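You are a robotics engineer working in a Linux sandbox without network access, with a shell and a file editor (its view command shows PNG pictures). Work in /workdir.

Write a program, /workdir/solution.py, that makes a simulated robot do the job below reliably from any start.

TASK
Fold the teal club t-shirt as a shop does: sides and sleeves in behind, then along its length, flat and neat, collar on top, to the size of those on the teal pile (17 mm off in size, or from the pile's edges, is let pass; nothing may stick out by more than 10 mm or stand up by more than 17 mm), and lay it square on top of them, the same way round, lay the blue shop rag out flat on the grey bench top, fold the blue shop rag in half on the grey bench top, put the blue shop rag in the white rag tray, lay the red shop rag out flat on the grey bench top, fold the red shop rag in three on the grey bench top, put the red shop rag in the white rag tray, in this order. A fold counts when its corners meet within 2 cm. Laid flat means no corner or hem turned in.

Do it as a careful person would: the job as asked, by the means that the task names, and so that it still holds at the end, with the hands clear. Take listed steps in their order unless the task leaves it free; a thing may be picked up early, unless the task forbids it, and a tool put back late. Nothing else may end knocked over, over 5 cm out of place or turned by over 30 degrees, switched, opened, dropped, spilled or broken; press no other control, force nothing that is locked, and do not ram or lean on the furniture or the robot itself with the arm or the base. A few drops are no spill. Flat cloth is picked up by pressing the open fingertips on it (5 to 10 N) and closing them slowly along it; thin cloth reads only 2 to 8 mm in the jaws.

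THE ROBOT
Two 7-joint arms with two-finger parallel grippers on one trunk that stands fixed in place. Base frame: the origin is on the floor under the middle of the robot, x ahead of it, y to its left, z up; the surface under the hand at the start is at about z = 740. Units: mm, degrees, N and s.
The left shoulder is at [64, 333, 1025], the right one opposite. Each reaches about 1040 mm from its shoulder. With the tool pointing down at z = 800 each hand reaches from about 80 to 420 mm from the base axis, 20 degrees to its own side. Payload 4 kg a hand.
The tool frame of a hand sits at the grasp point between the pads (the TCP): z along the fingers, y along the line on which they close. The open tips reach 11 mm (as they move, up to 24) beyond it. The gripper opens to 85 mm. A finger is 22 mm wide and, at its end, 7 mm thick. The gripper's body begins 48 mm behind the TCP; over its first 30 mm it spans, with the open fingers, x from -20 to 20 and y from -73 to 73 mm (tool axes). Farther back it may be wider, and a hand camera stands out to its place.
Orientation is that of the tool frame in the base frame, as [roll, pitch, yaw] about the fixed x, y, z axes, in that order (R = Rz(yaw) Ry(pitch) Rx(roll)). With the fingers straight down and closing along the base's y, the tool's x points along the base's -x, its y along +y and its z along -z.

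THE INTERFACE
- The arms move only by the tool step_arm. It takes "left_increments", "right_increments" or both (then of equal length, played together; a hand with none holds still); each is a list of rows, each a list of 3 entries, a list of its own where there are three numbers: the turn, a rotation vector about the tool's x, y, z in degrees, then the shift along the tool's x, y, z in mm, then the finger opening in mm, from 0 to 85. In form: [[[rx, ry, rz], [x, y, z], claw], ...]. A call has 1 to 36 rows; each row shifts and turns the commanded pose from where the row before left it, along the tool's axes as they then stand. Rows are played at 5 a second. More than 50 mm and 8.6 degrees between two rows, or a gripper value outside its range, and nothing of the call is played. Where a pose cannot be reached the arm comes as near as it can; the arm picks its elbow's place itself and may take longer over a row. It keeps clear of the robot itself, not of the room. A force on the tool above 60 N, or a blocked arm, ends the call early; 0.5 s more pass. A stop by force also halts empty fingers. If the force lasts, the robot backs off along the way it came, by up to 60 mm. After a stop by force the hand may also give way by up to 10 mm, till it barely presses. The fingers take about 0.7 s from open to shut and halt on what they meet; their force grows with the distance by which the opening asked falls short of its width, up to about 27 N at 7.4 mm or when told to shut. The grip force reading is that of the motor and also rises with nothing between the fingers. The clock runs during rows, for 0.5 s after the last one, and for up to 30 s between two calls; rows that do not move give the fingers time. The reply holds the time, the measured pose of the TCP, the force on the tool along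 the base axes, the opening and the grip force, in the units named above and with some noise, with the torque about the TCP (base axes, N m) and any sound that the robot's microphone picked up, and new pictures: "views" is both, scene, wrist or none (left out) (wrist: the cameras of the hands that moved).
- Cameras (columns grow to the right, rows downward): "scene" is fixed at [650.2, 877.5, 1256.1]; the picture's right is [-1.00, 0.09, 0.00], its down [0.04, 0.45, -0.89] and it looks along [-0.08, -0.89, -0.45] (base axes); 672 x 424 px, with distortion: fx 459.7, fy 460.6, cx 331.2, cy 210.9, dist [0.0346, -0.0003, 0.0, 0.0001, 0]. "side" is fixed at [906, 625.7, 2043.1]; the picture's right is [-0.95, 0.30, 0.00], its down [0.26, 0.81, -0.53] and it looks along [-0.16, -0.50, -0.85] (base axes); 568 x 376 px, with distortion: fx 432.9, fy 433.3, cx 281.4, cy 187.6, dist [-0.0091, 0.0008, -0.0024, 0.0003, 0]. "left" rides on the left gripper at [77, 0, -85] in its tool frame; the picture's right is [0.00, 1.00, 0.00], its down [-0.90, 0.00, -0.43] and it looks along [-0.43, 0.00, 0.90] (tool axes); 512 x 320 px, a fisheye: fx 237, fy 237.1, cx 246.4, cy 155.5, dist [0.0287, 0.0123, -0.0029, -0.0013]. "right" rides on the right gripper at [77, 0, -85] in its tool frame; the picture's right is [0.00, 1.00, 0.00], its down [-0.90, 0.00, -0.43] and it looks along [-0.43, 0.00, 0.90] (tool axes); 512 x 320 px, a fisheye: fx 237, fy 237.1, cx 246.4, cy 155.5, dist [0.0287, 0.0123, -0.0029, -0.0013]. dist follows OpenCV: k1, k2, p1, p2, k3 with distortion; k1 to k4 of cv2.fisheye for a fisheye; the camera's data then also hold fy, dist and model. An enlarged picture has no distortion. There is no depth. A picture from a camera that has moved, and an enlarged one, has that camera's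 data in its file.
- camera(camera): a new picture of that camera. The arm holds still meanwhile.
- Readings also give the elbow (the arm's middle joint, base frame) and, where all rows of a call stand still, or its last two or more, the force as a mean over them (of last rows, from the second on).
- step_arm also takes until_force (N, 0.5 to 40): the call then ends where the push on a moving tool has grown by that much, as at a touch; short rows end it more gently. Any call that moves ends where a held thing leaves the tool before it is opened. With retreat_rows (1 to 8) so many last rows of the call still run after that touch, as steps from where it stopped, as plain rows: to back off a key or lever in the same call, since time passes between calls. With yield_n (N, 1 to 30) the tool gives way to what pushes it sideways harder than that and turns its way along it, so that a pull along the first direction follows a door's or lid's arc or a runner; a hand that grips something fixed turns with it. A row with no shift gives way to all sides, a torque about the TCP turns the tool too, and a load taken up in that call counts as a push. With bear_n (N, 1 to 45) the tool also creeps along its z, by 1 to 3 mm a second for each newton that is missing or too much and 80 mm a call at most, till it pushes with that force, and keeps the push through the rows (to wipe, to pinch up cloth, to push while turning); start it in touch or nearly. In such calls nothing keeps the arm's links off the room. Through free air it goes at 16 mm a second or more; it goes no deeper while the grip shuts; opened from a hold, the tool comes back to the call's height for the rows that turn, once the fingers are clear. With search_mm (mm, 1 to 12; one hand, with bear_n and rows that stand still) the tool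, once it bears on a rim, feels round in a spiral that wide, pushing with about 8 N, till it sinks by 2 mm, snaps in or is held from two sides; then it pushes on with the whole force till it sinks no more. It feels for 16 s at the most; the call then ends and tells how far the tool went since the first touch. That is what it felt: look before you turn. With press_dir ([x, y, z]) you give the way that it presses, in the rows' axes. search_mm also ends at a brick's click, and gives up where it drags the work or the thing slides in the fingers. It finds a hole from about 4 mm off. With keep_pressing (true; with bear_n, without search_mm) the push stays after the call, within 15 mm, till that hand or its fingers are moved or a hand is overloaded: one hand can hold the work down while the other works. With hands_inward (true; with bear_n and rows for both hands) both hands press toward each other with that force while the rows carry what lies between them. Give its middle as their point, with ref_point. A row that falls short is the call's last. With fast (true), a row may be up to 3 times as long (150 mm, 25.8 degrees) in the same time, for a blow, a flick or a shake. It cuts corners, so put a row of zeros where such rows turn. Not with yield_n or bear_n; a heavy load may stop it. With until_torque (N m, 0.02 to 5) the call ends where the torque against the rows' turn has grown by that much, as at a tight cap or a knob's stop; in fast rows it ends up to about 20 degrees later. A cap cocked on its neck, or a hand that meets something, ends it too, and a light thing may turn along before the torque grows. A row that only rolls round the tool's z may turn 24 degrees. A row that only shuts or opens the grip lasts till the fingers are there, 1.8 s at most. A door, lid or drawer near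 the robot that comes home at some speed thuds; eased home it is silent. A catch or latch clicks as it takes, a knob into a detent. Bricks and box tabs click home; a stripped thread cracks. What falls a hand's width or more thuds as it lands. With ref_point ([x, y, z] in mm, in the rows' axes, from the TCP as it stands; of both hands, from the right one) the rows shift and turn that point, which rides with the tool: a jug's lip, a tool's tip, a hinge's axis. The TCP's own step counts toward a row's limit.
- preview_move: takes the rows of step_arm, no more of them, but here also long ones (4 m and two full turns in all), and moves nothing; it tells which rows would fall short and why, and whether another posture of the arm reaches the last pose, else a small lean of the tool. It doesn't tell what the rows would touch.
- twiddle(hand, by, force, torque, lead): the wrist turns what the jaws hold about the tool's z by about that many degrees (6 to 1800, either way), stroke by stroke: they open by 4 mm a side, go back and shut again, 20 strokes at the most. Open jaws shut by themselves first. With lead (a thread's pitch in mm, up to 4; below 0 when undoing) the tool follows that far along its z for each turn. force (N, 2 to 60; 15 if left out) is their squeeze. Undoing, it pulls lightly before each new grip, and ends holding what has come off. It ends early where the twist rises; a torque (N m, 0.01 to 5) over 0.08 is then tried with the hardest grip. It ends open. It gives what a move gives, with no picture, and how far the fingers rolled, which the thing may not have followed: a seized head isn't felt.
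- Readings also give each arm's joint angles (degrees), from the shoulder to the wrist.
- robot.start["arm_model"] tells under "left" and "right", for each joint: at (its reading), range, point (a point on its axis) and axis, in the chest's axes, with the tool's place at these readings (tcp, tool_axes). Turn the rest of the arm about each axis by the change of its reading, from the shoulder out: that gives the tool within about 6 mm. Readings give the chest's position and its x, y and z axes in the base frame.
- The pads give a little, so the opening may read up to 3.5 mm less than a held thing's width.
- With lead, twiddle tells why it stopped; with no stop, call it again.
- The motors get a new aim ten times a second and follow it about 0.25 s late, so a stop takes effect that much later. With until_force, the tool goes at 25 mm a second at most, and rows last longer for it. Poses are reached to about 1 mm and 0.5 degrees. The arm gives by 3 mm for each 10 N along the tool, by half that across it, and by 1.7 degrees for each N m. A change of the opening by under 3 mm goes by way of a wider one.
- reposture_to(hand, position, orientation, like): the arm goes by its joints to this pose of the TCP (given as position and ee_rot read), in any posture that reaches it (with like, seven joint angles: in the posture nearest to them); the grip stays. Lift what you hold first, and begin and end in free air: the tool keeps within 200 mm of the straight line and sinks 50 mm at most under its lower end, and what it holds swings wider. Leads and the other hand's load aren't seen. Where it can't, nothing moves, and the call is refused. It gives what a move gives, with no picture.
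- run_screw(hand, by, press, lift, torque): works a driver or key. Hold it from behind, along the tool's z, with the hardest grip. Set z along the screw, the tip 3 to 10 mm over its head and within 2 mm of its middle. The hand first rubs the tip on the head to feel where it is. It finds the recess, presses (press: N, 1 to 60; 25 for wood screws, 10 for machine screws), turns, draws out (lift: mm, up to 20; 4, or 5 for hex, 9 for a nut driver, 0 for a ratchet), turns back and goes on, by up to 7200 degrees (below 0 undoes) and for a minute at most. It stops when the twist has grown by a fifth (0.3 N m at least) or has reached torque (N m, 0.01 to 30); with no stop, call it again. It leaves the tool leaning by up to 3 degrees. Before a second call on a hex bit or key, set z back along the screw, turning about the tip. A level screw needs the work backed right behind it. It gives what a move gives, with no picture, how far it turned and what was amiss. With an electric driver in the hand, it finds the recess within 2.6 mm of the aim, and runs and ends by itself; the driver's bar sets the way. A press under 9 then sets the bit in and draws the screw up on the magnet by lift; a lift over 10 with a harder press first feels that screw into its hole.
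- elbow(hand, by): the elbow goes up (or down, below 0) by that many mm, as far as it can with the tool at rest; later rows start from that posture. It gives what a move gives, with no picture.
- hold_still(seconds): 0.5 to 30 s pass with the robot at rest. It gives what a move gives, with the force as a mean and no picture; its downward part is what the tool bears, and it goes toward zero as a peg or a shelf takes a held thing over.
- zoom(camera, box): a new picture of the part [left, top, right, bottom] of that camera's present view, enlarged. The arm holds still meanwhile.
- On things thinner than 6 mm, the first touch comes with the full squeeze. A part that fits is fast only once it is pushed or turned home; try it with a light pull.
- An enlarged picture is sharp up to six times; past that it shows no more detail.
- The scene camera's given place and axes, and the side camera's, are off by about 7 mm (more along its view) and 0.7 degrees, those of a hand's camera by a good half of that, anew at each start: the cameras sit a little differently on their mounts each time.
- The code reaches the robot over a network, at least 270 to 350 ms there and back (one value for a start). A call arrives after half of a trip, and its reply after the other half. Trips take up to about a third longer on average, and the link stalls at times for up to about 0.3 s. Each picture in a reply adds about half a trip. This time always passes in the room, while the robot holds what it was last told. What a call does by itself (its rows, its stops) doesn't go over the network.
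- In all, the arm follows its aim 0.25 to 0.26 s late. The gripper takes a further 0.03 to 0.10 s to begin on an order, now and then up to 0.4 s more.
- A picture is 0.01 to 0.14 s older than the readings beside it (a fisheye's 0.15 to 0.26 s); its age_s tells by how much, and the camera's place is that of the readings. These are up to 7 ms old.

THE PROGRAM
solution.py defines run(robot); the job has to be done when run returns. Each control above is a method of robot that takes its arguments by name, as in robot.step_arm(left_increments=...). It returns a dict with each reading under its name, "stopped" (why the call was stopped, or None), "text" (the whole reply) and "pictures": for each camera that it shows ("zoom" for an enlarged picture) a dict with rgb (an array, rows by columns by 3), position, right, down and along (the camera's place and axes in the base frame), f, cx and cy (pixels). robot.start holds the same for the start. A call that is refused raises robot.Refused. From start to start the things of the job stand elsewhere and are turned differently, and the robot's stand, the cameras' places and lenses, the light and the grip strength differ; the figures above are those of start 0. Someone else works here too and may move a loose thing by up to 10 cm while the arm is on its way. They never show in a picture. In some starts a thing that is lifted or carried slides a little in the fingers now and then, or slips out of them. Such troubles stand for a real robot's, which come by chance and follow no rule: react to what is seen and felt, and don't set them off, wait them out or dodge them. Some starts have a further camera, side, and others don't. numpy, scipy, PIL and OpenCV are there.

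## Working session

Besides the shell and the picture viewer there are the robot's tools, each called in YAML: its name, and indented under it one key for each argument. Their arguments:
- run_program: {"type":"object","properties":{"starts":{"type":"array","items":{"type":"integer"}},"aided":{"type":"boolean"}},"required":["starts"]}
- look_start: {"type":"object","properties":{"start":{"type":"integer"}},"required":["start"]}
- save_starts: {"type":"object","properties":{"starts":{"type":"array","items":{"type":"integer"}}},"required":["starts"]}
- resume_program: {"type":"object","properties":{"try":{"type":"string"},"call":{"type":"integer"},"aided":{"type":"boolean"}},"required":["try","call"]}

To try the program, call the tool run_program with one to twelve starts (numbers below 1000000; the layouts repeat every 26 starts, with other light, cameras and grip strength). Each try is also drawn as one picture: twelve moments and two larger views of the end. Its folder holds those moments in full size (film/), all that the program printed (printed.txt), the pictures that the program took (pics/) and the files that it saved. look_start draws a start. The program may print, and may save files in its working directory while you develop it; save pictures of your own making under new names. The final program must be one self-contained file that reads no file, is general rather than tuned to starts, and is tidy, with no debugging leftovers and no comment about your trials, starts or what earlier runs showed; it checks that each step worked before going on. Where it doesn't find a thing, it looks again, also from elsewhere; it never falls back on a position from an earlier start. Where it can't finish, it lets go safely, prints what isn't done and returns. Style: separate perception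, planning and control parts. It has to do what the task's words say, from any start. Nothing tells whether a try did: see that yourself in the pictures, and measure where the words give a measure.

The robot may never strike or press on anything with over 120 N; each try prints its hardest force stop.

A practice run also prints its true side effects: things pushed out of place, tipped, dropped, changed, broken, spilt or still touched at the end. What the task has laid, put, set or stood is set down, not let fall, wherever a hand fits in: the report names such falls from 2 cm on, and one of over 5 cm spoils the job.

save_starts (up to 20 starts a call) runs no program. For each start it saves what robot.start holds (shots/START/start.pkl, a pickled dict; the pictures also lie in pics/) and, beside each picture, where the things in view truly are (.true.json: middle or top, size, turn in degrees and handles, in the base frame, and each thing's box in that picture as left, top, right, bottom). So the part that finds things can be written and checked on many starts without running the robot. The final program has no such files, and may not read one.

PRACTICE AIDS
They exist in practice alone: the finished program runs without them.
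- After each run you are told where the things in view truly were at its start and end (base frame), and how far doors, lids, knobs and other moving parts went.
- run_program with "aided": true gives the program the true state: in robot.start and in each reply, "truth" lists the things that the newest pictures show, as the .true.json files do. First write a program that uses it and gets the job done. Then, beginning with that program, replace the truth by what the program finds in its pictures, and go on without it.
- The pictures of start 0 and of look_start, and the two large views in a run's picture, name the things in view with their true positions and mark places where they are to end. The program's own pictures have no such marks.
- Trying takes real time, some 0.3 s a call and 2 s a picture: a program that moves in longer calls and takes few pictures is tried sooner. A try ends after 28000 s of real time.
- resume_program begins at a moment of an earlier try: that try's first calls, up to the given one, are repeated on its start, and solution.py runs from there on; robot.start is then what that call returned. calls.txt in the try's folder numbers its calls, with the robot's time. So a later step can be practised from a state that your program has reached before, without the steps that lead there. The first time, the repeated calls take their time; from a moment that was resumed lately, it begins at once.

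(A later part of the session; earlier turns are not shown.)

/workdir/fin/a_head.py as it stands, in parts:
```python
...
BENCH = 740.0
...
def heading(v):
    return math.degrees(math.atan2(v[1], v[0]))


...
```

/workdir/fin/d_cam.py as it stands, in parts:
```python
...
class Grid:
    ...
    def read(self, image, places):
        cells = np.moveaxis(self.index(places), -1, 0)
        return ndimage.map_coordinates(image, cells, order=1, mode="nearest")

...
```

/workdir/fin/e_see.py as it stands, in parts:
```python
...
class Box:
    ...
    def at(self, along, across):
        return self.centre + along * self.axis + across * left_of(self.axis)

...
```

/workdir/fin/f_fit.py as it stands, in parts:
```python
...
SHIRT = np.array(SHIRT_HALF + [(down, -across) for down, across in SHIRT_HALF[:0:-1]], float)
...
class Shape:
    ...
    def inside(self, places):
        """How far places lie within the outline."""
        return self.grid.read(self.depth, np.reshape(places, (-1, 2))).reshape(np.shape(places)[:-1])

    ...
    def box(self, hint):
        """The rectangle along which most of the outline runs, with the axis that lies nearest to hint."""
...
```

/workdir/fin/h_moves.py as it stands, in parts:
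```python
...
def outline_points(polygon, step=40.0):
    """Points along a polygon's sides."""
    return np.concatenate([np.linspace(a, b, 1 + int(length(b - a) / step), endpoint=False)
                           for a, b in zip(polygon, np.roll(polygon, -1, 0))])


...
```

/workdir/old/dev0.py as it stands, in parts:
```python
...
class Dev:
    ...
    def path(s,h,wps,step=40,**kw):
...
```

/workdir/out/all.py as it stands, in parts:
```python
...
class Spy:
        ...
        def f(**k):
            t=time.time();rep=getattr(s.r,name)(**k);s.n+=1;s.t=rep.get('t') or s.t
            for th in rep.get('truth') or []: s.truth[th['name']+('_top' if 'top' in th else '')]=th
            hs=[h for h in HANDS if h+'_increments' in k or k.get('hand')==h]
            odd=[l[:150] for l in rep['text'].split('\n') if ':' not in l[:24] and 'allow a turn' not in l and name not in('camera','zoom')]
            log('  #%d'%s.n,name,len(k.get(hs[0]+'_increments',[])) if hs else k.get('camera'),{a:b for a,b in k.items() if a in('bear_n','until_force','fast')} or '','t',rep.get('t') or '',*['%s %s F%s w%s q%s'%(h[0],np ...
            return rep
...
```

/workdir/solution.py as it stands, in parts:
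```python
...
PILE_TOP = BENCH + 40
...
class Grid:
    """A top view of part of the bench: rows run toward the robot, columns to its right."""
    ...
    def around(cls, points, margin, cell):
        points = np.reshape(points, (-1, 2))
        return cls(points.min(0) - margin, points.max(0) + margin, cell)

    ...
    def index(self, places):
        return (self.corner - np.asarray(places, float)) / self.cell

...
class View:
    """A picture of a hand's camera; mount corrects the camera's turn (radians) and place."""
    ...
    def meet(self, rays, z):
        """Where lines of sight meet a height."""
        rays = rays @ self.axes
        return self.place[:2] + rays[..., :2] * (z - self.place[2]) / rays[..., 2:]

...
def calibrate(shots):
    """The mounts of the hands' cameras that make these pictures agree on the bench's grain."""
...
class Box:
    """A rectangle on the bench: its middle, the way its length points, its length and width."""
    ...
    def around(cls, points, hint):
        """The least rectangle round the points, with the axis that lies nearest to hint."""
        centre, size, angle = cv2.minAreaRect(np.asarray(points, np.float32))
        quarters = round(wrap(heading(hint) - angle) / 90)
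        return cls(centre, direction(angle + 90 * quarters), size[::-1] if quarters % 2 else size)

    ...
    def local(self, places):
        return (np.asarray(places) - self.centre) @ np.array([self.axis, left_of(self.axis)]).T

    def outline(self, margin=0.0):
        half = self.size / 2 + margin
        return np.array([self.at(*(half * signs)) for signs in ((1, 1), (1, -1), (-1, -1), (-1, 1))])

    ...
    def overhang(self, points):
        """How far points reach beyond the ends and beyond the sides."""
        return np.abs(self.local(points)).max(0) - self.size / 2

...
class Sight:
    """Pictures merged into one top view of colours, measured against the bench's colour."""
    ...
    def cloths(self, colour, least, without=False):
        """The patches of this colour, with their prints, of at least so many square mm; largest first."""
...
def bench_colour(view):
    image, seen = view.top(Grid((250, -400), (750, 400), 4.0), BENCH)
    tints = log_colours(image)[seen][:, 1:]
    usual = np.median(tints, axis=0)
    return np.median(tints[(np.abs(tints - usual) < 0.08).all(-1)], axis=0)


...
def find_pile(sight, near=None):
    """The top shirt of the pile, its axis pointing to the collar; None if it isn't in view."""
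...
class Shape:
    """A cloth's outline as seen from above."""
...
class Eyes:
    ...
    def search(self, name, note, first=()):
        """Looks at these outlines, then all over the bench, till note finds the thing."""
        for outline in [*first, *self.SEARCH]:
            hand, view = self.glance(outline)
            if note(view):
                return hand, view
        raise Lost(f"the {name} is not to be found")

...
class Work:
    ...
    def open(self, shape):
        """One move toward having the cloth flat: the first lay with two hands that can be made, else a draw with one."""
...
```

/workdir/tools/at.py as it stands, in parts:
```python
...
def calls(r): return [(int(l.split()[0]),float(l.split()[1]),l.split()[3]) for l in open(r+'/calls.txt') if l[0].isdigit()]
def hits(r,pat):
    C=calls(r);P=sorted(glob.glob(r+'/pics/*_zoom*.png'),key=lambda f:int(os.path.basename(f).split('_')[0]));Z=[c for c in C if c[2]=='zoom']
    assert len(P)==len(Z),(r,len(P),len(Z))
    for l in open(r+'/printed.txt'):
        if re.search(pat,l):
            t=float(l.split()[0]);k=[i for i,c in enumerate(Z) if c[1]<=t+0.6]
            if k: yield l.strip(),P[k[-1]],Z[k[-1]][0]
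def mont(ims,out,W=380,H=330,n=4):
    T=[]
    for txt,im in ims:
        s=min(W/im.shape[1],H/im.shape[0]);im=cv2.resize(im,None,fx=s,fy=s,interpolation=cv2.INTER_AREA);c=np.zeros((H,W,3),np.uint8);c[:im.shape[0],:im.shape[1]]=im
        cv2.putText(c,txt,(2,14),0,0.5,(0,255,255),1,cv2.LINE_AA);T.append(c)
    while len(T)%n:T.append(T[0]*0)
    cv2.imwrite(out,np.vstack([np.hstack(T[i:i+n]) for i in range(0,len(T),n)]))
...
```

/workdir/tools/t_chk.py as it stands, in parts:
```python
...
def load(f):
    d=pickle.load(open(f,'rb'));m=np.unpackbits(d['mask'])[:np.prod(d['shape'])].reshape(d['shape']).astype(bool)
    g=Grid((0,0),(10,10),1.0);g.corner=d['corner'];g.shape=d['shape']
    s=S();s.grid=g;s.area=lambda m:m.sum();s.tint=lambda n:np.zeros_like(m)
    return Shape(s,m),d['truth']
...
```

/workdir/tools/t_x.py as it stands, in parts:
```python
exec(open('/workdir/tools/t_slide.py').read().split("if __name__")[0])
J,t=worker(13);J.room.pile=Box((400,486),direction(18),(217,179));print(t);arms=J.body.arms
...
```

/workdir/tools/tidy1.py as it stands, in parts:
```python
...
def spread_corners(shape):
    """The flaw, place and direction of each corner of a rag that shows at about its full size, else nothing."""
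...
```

```bash
cd /workdir; cat fin/f_fit.py; cat tools/load.py
```

```text
# ======================================================================================
# Perception: how a cloth lies
# ======================================================================================
# A pattern is a cloth's outline when it lies flat. The shirt's points are (down from
# the collar, across from the middle); a rag's are measured from its middle.

SHIRT_HALF = [(14, 0), (11, 28), (0, 51), (9, 60), (45, 138), (110, 249), (189, 194), (163, 153), (178, 158), (431, 157)]
SHIRT = np.array(SHIRT_HALF + [(down, -across) for down, across in SHIRT_HALF[:0:-1]], float)
SHIRT_LENGTH = SHIRT[:, 0].max()
RAG_SIDE = 272.0
SHARP_CORNER = 13.5  # the most that a flat corner seems to lack
RAG = RAG_SIDE / 2 * np.array([(1, 1), (1, -1), (-1, -1), (-1, 1)], float)


class Lie:
    """A pattern on the bench; with a crease (bearing, offset), what lies beyond that line is folded over."""

    def __init__(self, pattern, x, y, angle, *crease):
        self.pattern, self.origin, self.angle = pattern, np.array([x, y], float), angle
        self.normal, self.offset = (direction(crease[0]), crease[1]) if crease else (np.zeros(2), 1e4)
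        self.creased = bool(crease)
        self.score = 0.0

    def spread(self, points):
        return self.origin + rotated(points, self.angle)

    def beyond(self, places):
        return (places - self.origin) @ self.normal - self.offset

    def mirror(self, places):
        return places - 2 * self.beyond(places)[..., None] * self.normal

    def over(self, point):
        return self.beyond(self.spread(point)) > 0

    def at(self, point):
        place = self.spread(point)
        return self.mirror(place) if self.over(point) else place

    def way(self, point, vector):
        """The direction on the bench that a direction of the pattern takes at a point."""
        return unit(self.at(np.add(point, unit(vector))) - self.at(point))

    def clearance(self, point):
        """How far a point keeps from the other layer."""
        if not self.creased:
            return 1e3
        twin = self.mirror(self.spread(point))
        return -cv2.pointPolygonTest(self.spread(self.pattern).astype(np.float32), tuple(twin), True)

    def shadow(self, grid):
        outline = self.spread(self.pattern)
        if not self.creased:
            return grid.fill(outline)
        kept = Box(self.origin + self.normal * (self.offset - 400), self.normal, (800, 1600))
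        return (grid.fill(outline) | grid.fill(self.mirror(outline))) & grid.fill(kept.outline())


class Corner:
    """A square corner of an outline: its tip, the ways that its two sides take, and how far these run straight."""

    def __init__(self, tip, ways, runs, flaw):
        self.tip, self.ways, self.runs, self.flaw = tip, ways, runs, flaw
        self.outward = -unit(ways[0] + ways[1])


class Shape:
    """A cloth's outline as seen from above."""

    def __init__(self, sight, mask):
        self.sight, self.grid, self.mask = sight, sight.grid, mask
        self.points = self.grid.points(mask)
        self.centre = self.points.mean(0)
        self.area = sight.area(mask)
        self.printed = sight.area(mask & sight.tint("pink")) > 150
        depth = ndimage.distance_transform_edt(mask) - ndimage.distance_transform_edt(~mask)
        self.depth = (depth - 0.5 * np.sign(depth)) * self.grid.cell
        self.middle = self.grid.place(np.unravel_index(depth.argmax(), depth.shape))
        cells = max(cv2.findContours(mask.astype(np.uint8), cv2.RETR_EXTERNAL, cv2.CHAIN_APPROX_NONE)[0], key=len)
        rim = self.grid.place(cells[:, 0, ::-1])
        way = np.concatenate([[0], np.cumsum(np.linalg.norm(np.diff(rim, axis=0), axis=1))])
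        self.rim = np.stack([np.interp(np.arange(0, way[-1], 2.0), way, rim[:, i]) for i in range(2)], -1)

    def inside(self, places):
        """How far places lie within the outline."""
        return self.grid.read(self.depth, np.reshape(places, (-1, 2))).reshape(np.shape(places)[:-1])

    def outward(self, place, radius=30.0):
        near = self.points[np.linalg.norm(self.points - place, axis=1) < radius]
        return unit(place - near.mean(0)) if len(near) else unit(place - self.centre)

    def tip(self, place, outward, radius):
        """The point near a place that stands out farthest in a direction."""
        gaps = np.linalg.norm(self.rim - place, axis=1)
        near = self.rim[gaps <= max(radius, gaps.min())]
        return near[(near @ outward).argmax()]

    def edge(self, place, outward, reach):
        """Where the outline crosses a line through a place."""
        line = place + np.arange(reach, -reach, -1.0)[:, None] * outward
        within = np.flatnonzero(self.inside(line) > 0)
        return line[within[0]] if len(within) else self.tip(place, outward, 0)

    def bluntness(self, tip):
        """How much cloth lies round a tip, against what lies round a square corner."""
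        return np.count_nonzero(np.linalg.norm(self.points - tip, axis=1) < 26) * self.grid.cell ** 2 / (math.pi * 26 ** 2 / 4)

    def side(self, index, sense):
        """The line that the outline follows from one of its points on, how far it strays from it, and how far it runs."""
        ahead = self.rim[(index + sense * np.arange(5, 150)) % len(self.rim)]
        middle = ahead[:22].mean(0)
        way = np.linalg.svd(ahead[:22] - middle)[2][0]
        way *= np.sign(way @ (ahead[21] - ahead[0]))
        count = 12
        while count < len(ahead) - 1 and np.abs((ahead[:count] - ahead[0]) @ left_of(unit(ahead[count] - ahead[0]))).max() < 6:
            count += 1
        return middle, way, np.abs((ahead[:22] - middle) @ left_of(way)).max(), length(ahead[count - 5] - self.rim[index])

    def corners(self):
        """The outline's square corners."""
        before, after = np.roll(self.rim, 20, 0), np.roll(self.rim, -20, 0)
        middles = (before + after) / 2
        height = np.linalg.norm(self.rim - middles, axis=1) * (self.inside(middles) > 0)
        found = []
        for i in np.flatnonzero((height == ndimage.maximum_filter1d(height, 31, mode="wrap")) & (height > 16)):
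            points, ways, strays, runs = zip(self.side(i, 1), self.side(i, -1))
            askew = abs(abs(wrap(heading(ways[0]) - heading(ways[1]))) - 90)
            if askew < 22:
                meeting = points[0] + ways[0] * np.linalg.solve(np.array(ways).T, points[1] - points[0])[0]
                missing = max(-self.inside(meeting) - 3, 0)
                if missing < 9 and max(strays) < 5:
                    tip = self.tip(meeting, -unit(ways[0] + ways[1]), 15)
                    found.append(Corner(tip, ways, runs, askew + 2 * missing + 3 * max(strays)))
        return found

    def box(self, hint):
        """The rectangle along which most of the outline runs, with the axis that lies nearest to hint."""
        box = Box.around(self.rim, hint)
        for _ in range(2):
            shares, sides, slopes = np.linspace(-0.35, 0.35, 15), [], []
            for quarter in range(4):
                out = direction(heading(box.axis) + 90 * quarter)
                half, along = box.size[quarter % 2] / 2, shares * box.size[1 - quarter % 2]
                reach = [(self.edge(box.centre + half * out + s * left_of(out), out, 45) - box.centre) @ out for s in along]
                sides.append(np.median(reach))
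                slopes.append(np.polyfit(along, reach, 1)[0])
            turn = -math.degrees(np.average(slopes, weights=box.size[[1, 0, 1, 0]] ** 2))
            box = Box(box.at((sides[0] - sides[2]) / 2, (sides[1] - sides[3]) / 2), rotated(box.axis, turn),
                      (sides[0] + sides[2], sides[1] + sides[3]))
        return box

    def straight_sides(self):
        """Bearings and places of the longest straight sides of the convex hull."""
        hull = cv2.approxPolyDP(cv2.convexHull(self.rim.astype(np.float32)), 9, True)[:, 0].astype(float)
        sides = sorted(zip(hull, np.roll(hull, 1, 0)), key=lambda side: -length(side[0] - side[1]))[:4]
        normals = [left_of(unit(a - b)) for a, b in sides]
        return [(heading(n * np.sign(n @ (a - self.centre))), (a + b) / 2) for n, (a, b) in zip(normals, sides)]

    def refit(self, pattern, *guesses, count=1):
        """The lie that covers this outline best, found from the best few of these guesses."""
        grid = Grid.around(self.rim, 60, 3.0)
        mask = self.inside(grid.places()) > 0

        def misfit(values):
            shadow = Lie(pattern, *values).shadow(grid)
            return -np.count_nonzero(shadow & mask) / np.count_nonzero(shadow | mask)

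        tries = []
        for guess in sorted(guesses, key=misfit)[:count]:
            steps = np.diag([10.0, 10.0, 4.0, 4.0, 10.0][:len(guess)])
            tries.append(minimize(misfit, guess, method="Nelder-Mead", options={
                "initial_simplex": np.vstack([guess, guess + steps]), "xatol": 0.4, "fatol": 1e-3}))
        best = min(tries, key=lambda result: result.fun)
        lie = Lie(pattern, *best.x)
        lie.score = -best.fun
        return lie

    def shirt_lies(self):
        """The flat shirt and the shirt with one crease that cover this outline best."""
        pattern, angles = SHIRT, range(0, 360, 8)
        stamp = Grid.around([(0, 0)], np.linalg.norm(pattern, axis=1).max() + 8, 8.0)
        stamps = [stamp.fill(rotated(pattern, angle)).astype(np.float32) for angle in angles]
        middle = np.argwhere(stamps[0]).mean(0)
        flat = [np.array([*(self.centre - rotated(stamp.place(middle), angle)), angle]) for angle in angles]
        creased = []
        wide = Grid.around(self.centre, 600, 8.0)
        for bearing, place in self.straight_sides():
            normal = direction(bearing)
            places = wide.places()
            places -= 2 * np.maximum((places - place) @ normal, 0)[..., None] * normal
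            unfolded = (self.inside(places) > 0).astype(np.float32)
            for angle, shape in zip(angles, stamps):
                cover = cv2.filter2D(unfolded, -1, shape, borderType=cv2.BORDER_CONSTANT)
                origin = wide.place(np.unravel_index(cover.argmax(), cover.shape))
                creased.append(np.array([*origin, angle, bearing, (place - origin) @ normal]))
        return self.refit(pattern, *flat, count=3), self.refit(pattern, *creased, count=8)


def farthest_tips(shape, place, count=4):
    """The outline's tips that lie farthest from a place, well apart from each other."""
    tips = []
    for point in shape.rim[np.argsort(-np.linalg.norm(shape.rim - place, axis=1))]:
        if len(tips) < count and all(length(point - tip) > 70 for tip in tips):
            tips.append(point)
    return tips


def two_ends(shape):
    first = farthest_tips(shape, shape.centre, 1)[0]
    second = farthest_tips(shape, first, 1)[0]
    return farthest_tips(shape, second, 1)[0], second


def third_tip(shape, a, b):
    """The point of the outline that lies farthest from the line through two others."""
    return shape.rim[np.abs((shape.rim - a) @ left_of(unit(b - a))).argmax()]


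def is_free(shape, lie, point):
    """Whether a point of the pattern's outline shows where it should, clear of the other layer."""
    return lie.clearance(point) > 12 and abs(shape.inside(lie.at(point))) < 28


def showing_hems(shape):
    """The pairs of square corners that are the two ends of a rag's hem, and the way out over it; the clearest first."""
    found = []
    for a, b in itertools.combinations(shape.corners(), 2):
        line, span = unit(b.tip - a.tip), length(b.tip - a.tip)
        out = left_of(line) * np.sign(left_of(line) @ a.outward)
        askew = max(abs(wrap(heading(a.outward) - heading(out - line))), abs(wrap(heading(b.outward) - heading(out + line))))
        if RAG_SIDE - 40 < span < RAG_SIDE + 16 and askew < 24 and max(a.flaw, b.flaw) < 24:
            doubt = a.flaw + b.flaw + 0.5 * askew + 0.4 * abs(span - RAG_SIDE) + 0.1 * abs(wrap(heading(out), 180))
            found.append((doubt, a, b, out))
    return [entry[1:] for entry in sorted(found, key=lambda entry: entry[0])]


def spread_corners(shape):
    """The flaw, place and direction of each corner of a rag that shows at about its full size, else nothing."""
    box = shape.box((1, 0))
    if shape.area < 0.92 * RAG_SIDE ** 2 or np.abs(box.size - RAG_SIDE).max() > 20:
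        return []
    ways = [unit(place - box.centre) for place in box.outline()]
    tips = [shape.tip(place, way, 40) for place, way in zip(box.outline(), ways)]
    flaws = [25 * max(shape.bluntness(tip) - 1.15, 0) - shape.inside(place) for tip, place in zip(tips, box.outline())]
    return list(zip(flaws, tips, ways))


def lies_flat(shape, corners, leeway):
    """Whether a rag shows at its full size, with four sharp corners."""
    return (shape.area > 0.96 * RAG_SIDE ** 2 - 200 * leeway and shape.box((1, 0)).size.min() > RAG_SIDE - 8 - leeway / 2
            and max(flaw for flaw, _, _ in corners) < SHARP_CORNER + leeway)


import glob,pickle,sys,os
import numpy as np
np.set_printoptions(precision=1,suppress=True,linewidth=170)
def load(g,upto='z'):
    src=''.join(open(f).read() for f in sorted(glob.glob('/workdir/src/[a-z]_*.py')) if os.path.basename(f)[0]<=upto)
    open('/workdir/out/all.py','w').write(src)
    exec(compile(src,'/workdir/out/all.py','exec'),g)
```

```bash
cd /workdir; cat > tools/rp.py <<'E'
"""replay of looks from a run's saved pictures"""
import sys,re,glob,cv2,json,os,pickle,numpy as np
sys.path.insert(0,'/workdir');sys.path.insert(0,'/workdir/tools')
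np.set_printoptions(precision=1,suppress=True,linewidth=170)
from solution import *
from at import calls,mont
def pic(f):
    d=json.load(open(f[:-4]+'.json'));d['rgb']=cv2.imread(f)[...,::-1].copy();return d
class Run:
    def __init__(s,r):
        s.r=r;s.name=r.split('start')[1]
        s.P=sorted([f for f in glob.glob(r+'/pics/*.png') if not os.path.basename(f).startswith('000_')],key=lambda f:int(os.path.basename(f).split('_')[0]))
        s.C=[c for c in calls(r) if c[2] in('camera','zoom')];assert len(s.P)==len(s.C)
        s.kind=[os.path.basename(f)[:-4].split('_')[1] for f in s.P];c=f'/workdir/out/cal_{os.path.basename(r)}.pkl'
        if not os.path.exists(c):
            shots=[(s.kind[i],pic(s.P[i])) for i in range(6)]
            pickle.dump((calibrate(shots),{h:bench_colour(View(p)) for h,p in shots[2:4]}),open(c,'wb'))
        s.mounts,s.colours=pickle.load(open(c,'rb'));s.lines=[l.rstrip() for l in open(r+'/printed.txt') if l.strip() and l.split()[0].isdigit()]
        s.Z=[i for i,k in enumerate(s.kind) if k=='zoom']
    def view(s,i):
        h=s.kind[i] if s.kind[i]!='zoom' else s.kind[i-1];return View(pic(s.P[i]),s.mounts[h],s.colours[h])
    def zoom_at(s,t): return [i for i in s.Z if s.C[i-1][1]<=t+0.6][-1]
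    def hits(s,pat): return [(l,s.zoom_at(float(l.split()[0]))) for l in s.lines if re.search(pat,l)]
    def sight(s,i,z,cell=1.0):
        v=s.view(i);H,W=v.rgb.shape[:2];px=np.array([(0,0),(W,0),(0,H),(W,H)],float);rays=np.column_stack([(px-v.middle)/v.focal,np.ones(4)])
        pts=np.clip(v.meet(rays,z),(100,-760),(1100,860));return Sight(Grid.around(pts,10,cell),z,[s.view(i-1),v])
    def shape(s,i,cloth,z=743):
        si=s.sight(i,z);m=si.cloths(cloth,4000);return Shape(si,m[0]) if m else None
    def top(s,i,grid,z): return s.view(i).top(grid,z)[0][...,::-1].copy()
def draw(im,grid,P,col,closed=True): cv2.polylines(im,[np.round(grid.index(P)[:,::-1]*8).astype(np.int32)],closed,col,1,cv2.LINE_AA,3)
def runs(pat='072'): return [Run(r) for r in sorted(glob.glob(f'/workdir/runs/{pat}_start*'))]
E
cat > tools/t_p2.py <<'E'
from rp import *
ims=[]
for R in runs(sys.argv[1]):
    for l,i in R.hits('is on the pile'):
        j=[k for k in R.Z if k<i][-1]
        pile=find_pile(R.sight(j,PILE_TOP));sh=R.shape(i,'teal',PILE_TOP+12)
        if pile is None: print(R.name,'nopile');continue
        L=pile.local(sh.rim);print(R.name,l[:7],'pile',pile.size,'along',L[:,0].min().round(),L[:,0].max().round(),'across',L[:,1].min().round(),L[:,1].max().round(),'over',pile.overhang(sh.rim),sh.printed)
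        g=Grid.around(pile.centre,170,1.0);im=R.top(i,g,PILE_TOP+12);draw(im,g,Box(pile.centre,pile.axis,(229,189)).outline(),(0,255,255))
        ims.append((R.name+l[:7]+l[-14:],im))
mont(ims,'/workdir/out/p.png',340,340)
E
(cd tools; python3 -c "
from rp import *
[Run(r) for r in sorted(glob.glob('/workdir/runs/072_start*'))[6:]]" & python3 -c "
from rp import *
[Run(r) for r in sorted(glob.glob('/workdir/runs/072_start*'))[:6]]"; wait; python3 t_p2.py 072)
```

```text
104   372 s pile [215.3 179.1] along -111.0 117.0 across -114.0 88.0 over [ 9.8 24.4] True
104   772 s pile [215.  179.2] along -117.0 119.0 across -88.0 106.0 over [11.7 16.5] True
105   559 s pile [215.  179.1] along -114.0 127.0 across -96.0 105.0 over [19.9 15.5] True
106   419 s pile [214.5 178.5] along -123.0 114.0 across -105.0 91.0 over [16.2 16.2] True
107   430 s pile [213.8 178.2] along -107.0 119.0 across -108.0 87.0 over [12.5 19. ] True
109   470 s pile [214.4 178.9] along -116.0 119.0 across -112.0 88.0 over [11.4 22.5] True
109   936 s pile [214.4 178.9] along -125.0 118.0 across -101.0 96.0 over [17.7 11.6] True
111   377 s pile [215.7 179. ] along -115.0 119.0 across -102.0 88.0 over [11.5 12.7] True
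113   436 s pile [213.8 178.9] along -117.0 121.0 across -93.0 94.0 over [14.4  4.6] True
116   922 s pile [216.  179.1] along -112.0 121.0 across -99.0 117.0 over [13.  27.5] True
118 nopile
122   413 s pile [216.9 179.5] along -121.0 117.0 across -103.0 88.0 over [12.8 12.8] True
125   529 s pile [213.7 178.5] along -122.0 114.0 across -119.0 94.0 over [15.3 30.1] True
127   404 s pile [214.4 179.2] along -115.0 114.0 across -98.0 90.0 over [8.2 8.5] False
127   864 s pile [215.  179.2] along -116.0 122.0 across -110.0 116.0 over [14.1 26.5] True
```

View /workdir/out/p.png

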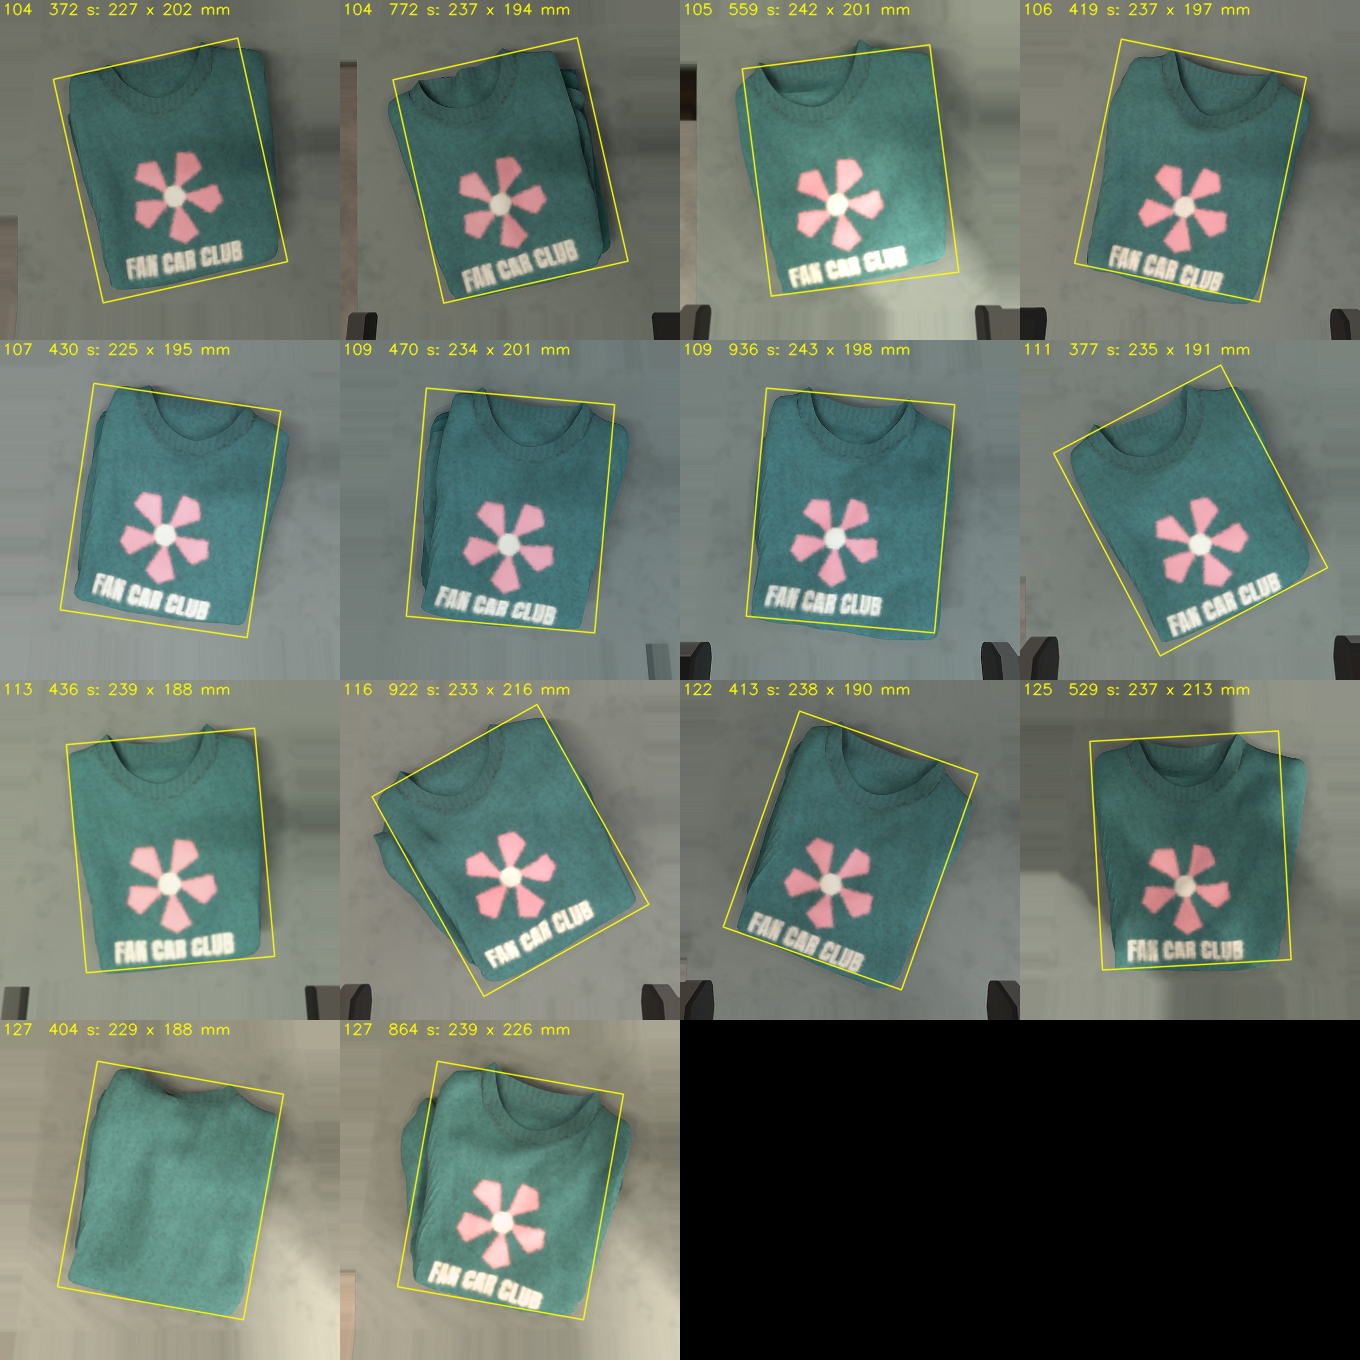

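```bash
cd /workdir/tools; cat > t_s2.py <<'E'
from rp import *
ims=[]
for R in runs(sys.argv[1]):
    for l,i in R.hits('sides folded'):
        sh=R.shape(i,'teal',BENCH+6);b=sh.box((1,0));b=b if b.size[0]>b.size[1] else sh.box((0,1))
        L=b.local(sh.rim);W=[]
        for a in np.linspace(-195,195,7):
            m=np.abs(L[:,0]-a)<15;W.append((L[m,1].min(),L[m,1].max()))
        print(R.name,l[:7],b.size,b.overhang(sh.rim),' '.join(f'{a:.0f}/{c:.0f}' for a,c in W))
        g=Grid.around(b.centre,240,1.0);im=R.top(i,g,BENCH+6);draw(im,g,b.outline(),(0,255,255))
        M=cv2.getRotationMatrix2D((240,240),90-heading(b.axis),1);im=cv2.warpAffine(im,M,(480,480))[120:360]
        ims.append((R.name+l[:7]+l[-14:],im))
mont(ims,'/workdir/out/p.png',400,200)
E
cat > t_q2.py <<'E'
from rp import *
R=Run(glob.glob(f'/workdir/runs/{sys.argv[1]}')[0]);t0,t1=map(float,sys.argv[2:4]);cl=sys.argv[4];ims=[];H=300 if cl=='teal' else 220
for i in R.Z:
    if t0<=R.C[i][1]<=t1:
        sh=R.shape(i,cl)
        if sh is None: continue
        g=Grid.around(sh.centre,H,H/130);im=R.top(i,g,743);txt=f'{R.C[i][1]:.0f} a{sh.area/1000:.0f} {sh.centre[0]:.0f},{sh.centre[1]:.0f}'
        if cl=='teal':
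            f,c=sh.shirt_lies;lie=c if c.score>f.score+0.035 else f;txt+=f' {f.score:.2f} {c.score:.2f} {"P"*int(sh.printed)}';draw(im,g,np.array([lie.at(p) for p in outline_points(SHIRT,10)]),(0,255,255))
        else:
            cs=spread_corners(sh);cv2.putText(im,' '.join(f'{c[0]:.0f}' for c in cs),(2,250),0,0.5,(0,255,255),1)
        ims.append((txt,im))
mont(ims,sys.argv[5],260,260,6)
E
python3 t_s2.py 072 & python3 t_q2.py 072_start125 520 1000 teal ../out/q.png; python3 t_q2.py 072_start118 740 1150 teal ../out/r.png; wait
```

```text
104   262 s [414.  256.4] [22.6 50.5] -98/133 -110/131 -121/123 -130/112 -139/146 -151/177 -157/114
104   666 s [425.2 168.2] [12.5  3.8] -88/87 -86/86 -85/84 -84/85 -85/84 -84/83 -81/81
105   458 s [426.4 170.4] [10.9  5. ] -90/87 -87/88 -85/87 -85/86 -85/84 -85/83 -81/80
106   302 s [412.7 246. ] [20.3 53.6] -106/134 -177/146 -145/133 -111/124 -122/118 -134/105 -141/92
107   320 s [426.1 166. ] [12.9  5.3] -78/80 -80/83 -82/84 -84/84 -85/84 -88/87 -88/88
109   370 s [422.5 159.6] [14.  2.] -77/79 -78/81 -79/82 -80/79 -81/80 -80/79 -76/82
109   835 s [419.9 180.8] [11.2  6.5] -88/79 -89/85 -89/91 -91/92 -92/91 -95/92 -97/91
111   284 s [423.4 168. ] [12.1  2.3] -82/84 -82/86 -83/86 -85/85 -85/85 -84/84 -84/86
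113   336 s [424.4 164.6] [10.2  4.6] -82/86 -86/87 -85/85 -83/84 -82/82 -79/80 -77/79
116   433 s [424.  171.5] [15.2  2.7] -78/85 -82/87 -85/88 -87/87 -87/85 -86/85 -85/86
116   819 s [420.5 166.7] [12.3  9.2] -76/90 -80/82 -85/84 -86/84 -84/83 -84/83 -83/80
118   266 s [422.7 171.7] [11.5  2.4] -79/79 -81/83 -84/88 -87/88 -88/87 -88/85 -85/80
118   590 s [418.4 176.5] [15.9  3.2] -81/79 -83/86 -86/88 -89/89 -90/89 -91/89 -89/85
122   303 s [426.3 169.3] [9.4 8.4] -79/84 -81/85 -85/85 -85/84 -85/86 -85/87 -87/93
125   416 s [414.8 241.2] [19.7 45.7] -99/130 -107/130 -115/120 -122/110 -130/142 -141/165 -147/113
127   293 s [421.6 170. ] [15.4  6.9] -81/79 -83/81 -84/85 -85/85 -87/85 -86/89 -86/92
127   758 s [428.7 174.8] [13.4 10.8] -80/92 -86/97 -88/85 -88/88 -88/87 -87/89 -84/88
```

View /workdir/out/p.png

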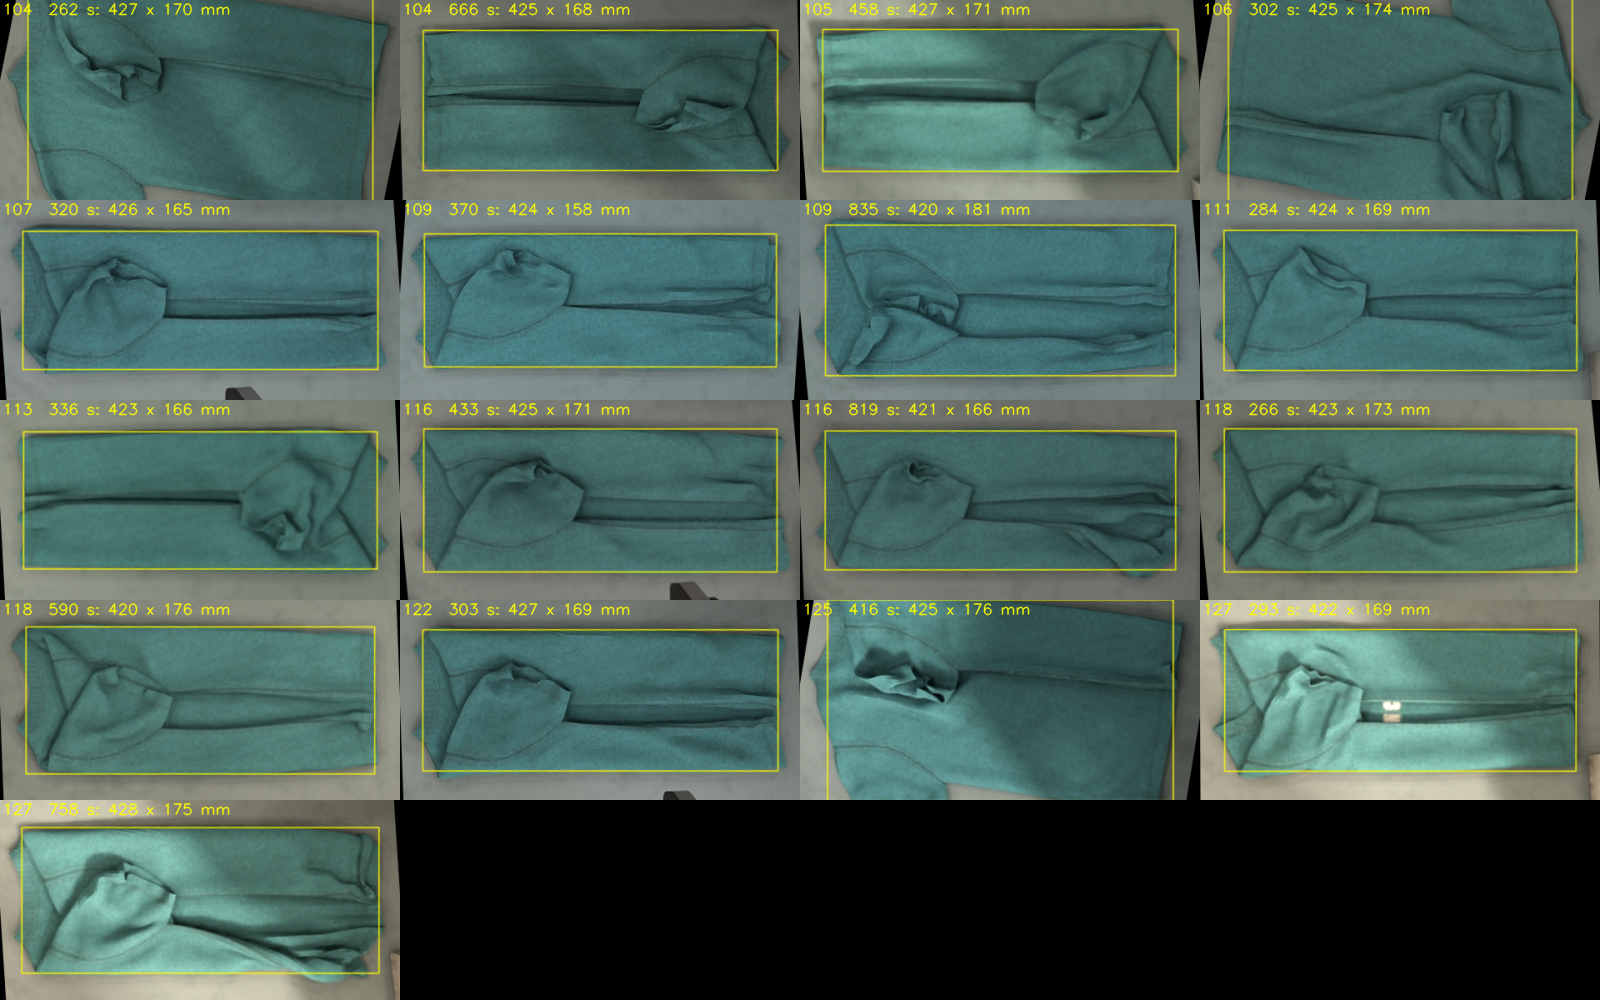

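View /workdir/out/q.png

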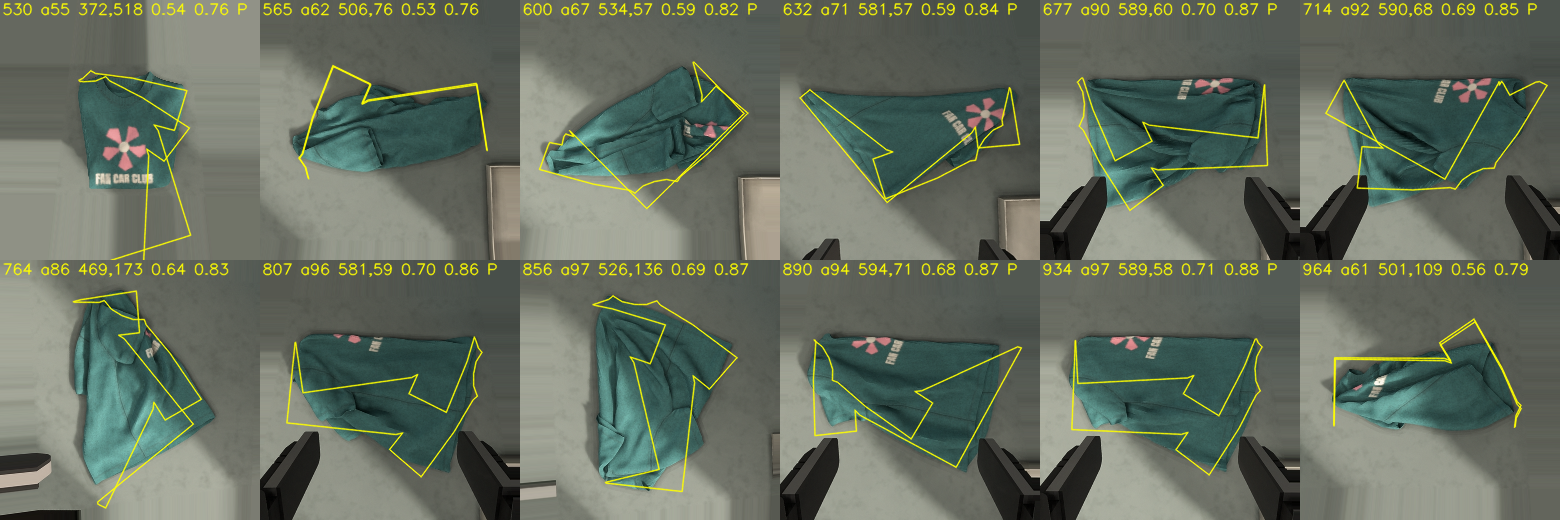

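View /workdir/out/r.png

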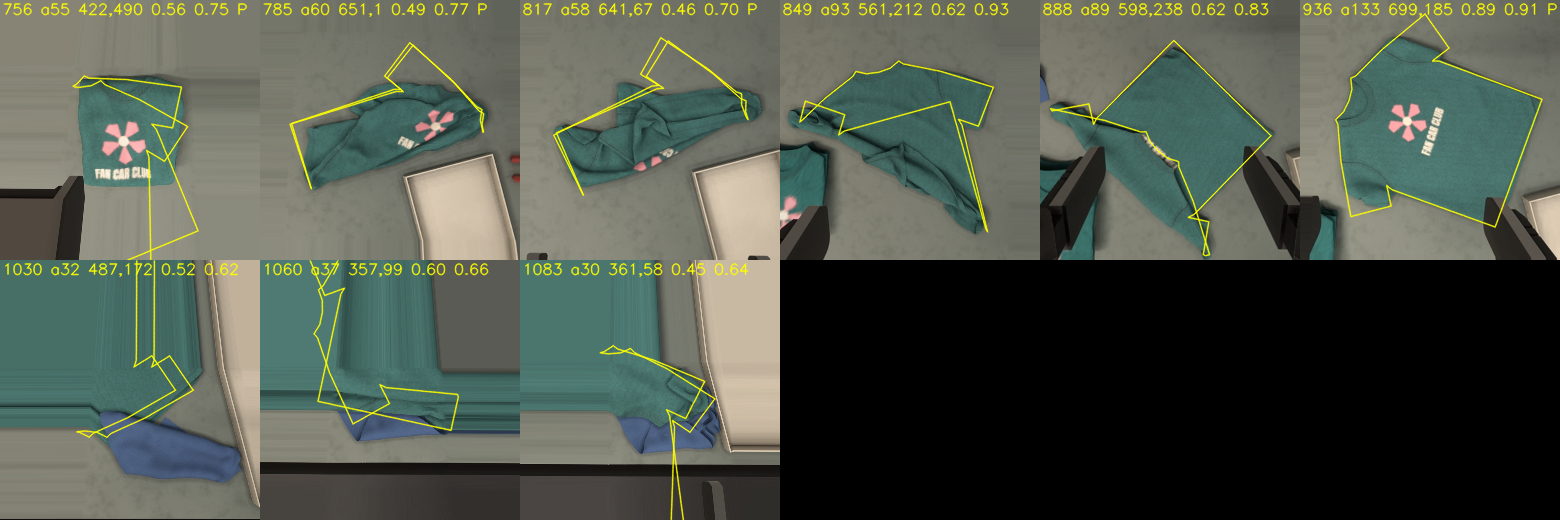

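```bash
cd /workdir/tools; python3 - <<'E'
s=open('rp.py').read()
s=s.replace("def zoom_at(s,t): return [i for i in s.Z if s.C[i-1][1]<=t+0.6][-1]","def zoom_at(s,t): return [i for i in s.Z if s.C[i-1][1]<=t+1.5][-1]")
open('rp.py','w').write(s)
E
cat > t_r2.py <<'E'
from rp import *
ims=[]
for R in runs(sys.argv[1]):
    for l,i in R.hits(sys.argv[2]):
        cl='blue' if 'blue' in l else 'red';z=BENCH+5+4*('tray' in l)+5*('tray' in l and cl=='red')
        sh=R.shape(i,cl,z)
        if sh is None: continue
        b=sh.box((1,0));b=b if b.size[0]<b.size[1] or 'flat' in l else sh.box((0,1))
        g=Grid.around(b.centre,200,0.8);im=R.top(i,g,z)
        M=cv2.getRotationMatrix2D((250,250),-heading(b.axis),1);im=cv2.warpAffine(im,M,(500,500))
        im=im[55:445,55:445] if 'flat' in l else im[145:355,55:445]
        im=np.clip(im*(115/np.median(im.max(-1)[im.shape[0]//2-30:im.shape[0]//2+30,100:300]))*1.3,0,255).astype(np.uint8)
        extra=' '.join(f'{c[0]:.0f}' for c in spread_corners(sh)) if 'flat' in l else f'{b.overhang(sh.rim).max():.0f} {sh.inside(b.outline()).min():.0f}'
        ims.append((R.name+l[:7]+l[-13:-3]+' '+extra,im))
mont(ims,sys.argv[3],390,390 if 'flat' in sys.argv[2] else 210);print(len(ims))
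E
python3 t_r2.py 072 'blue rag is folded' ../out/p.png & python3 t_r2.py 072 'red rag is folded' ../out/q.png; wait; python3 t_r2.py 072 'rag is in the tray' ../out/r.png
```

```text
22
24
20
```

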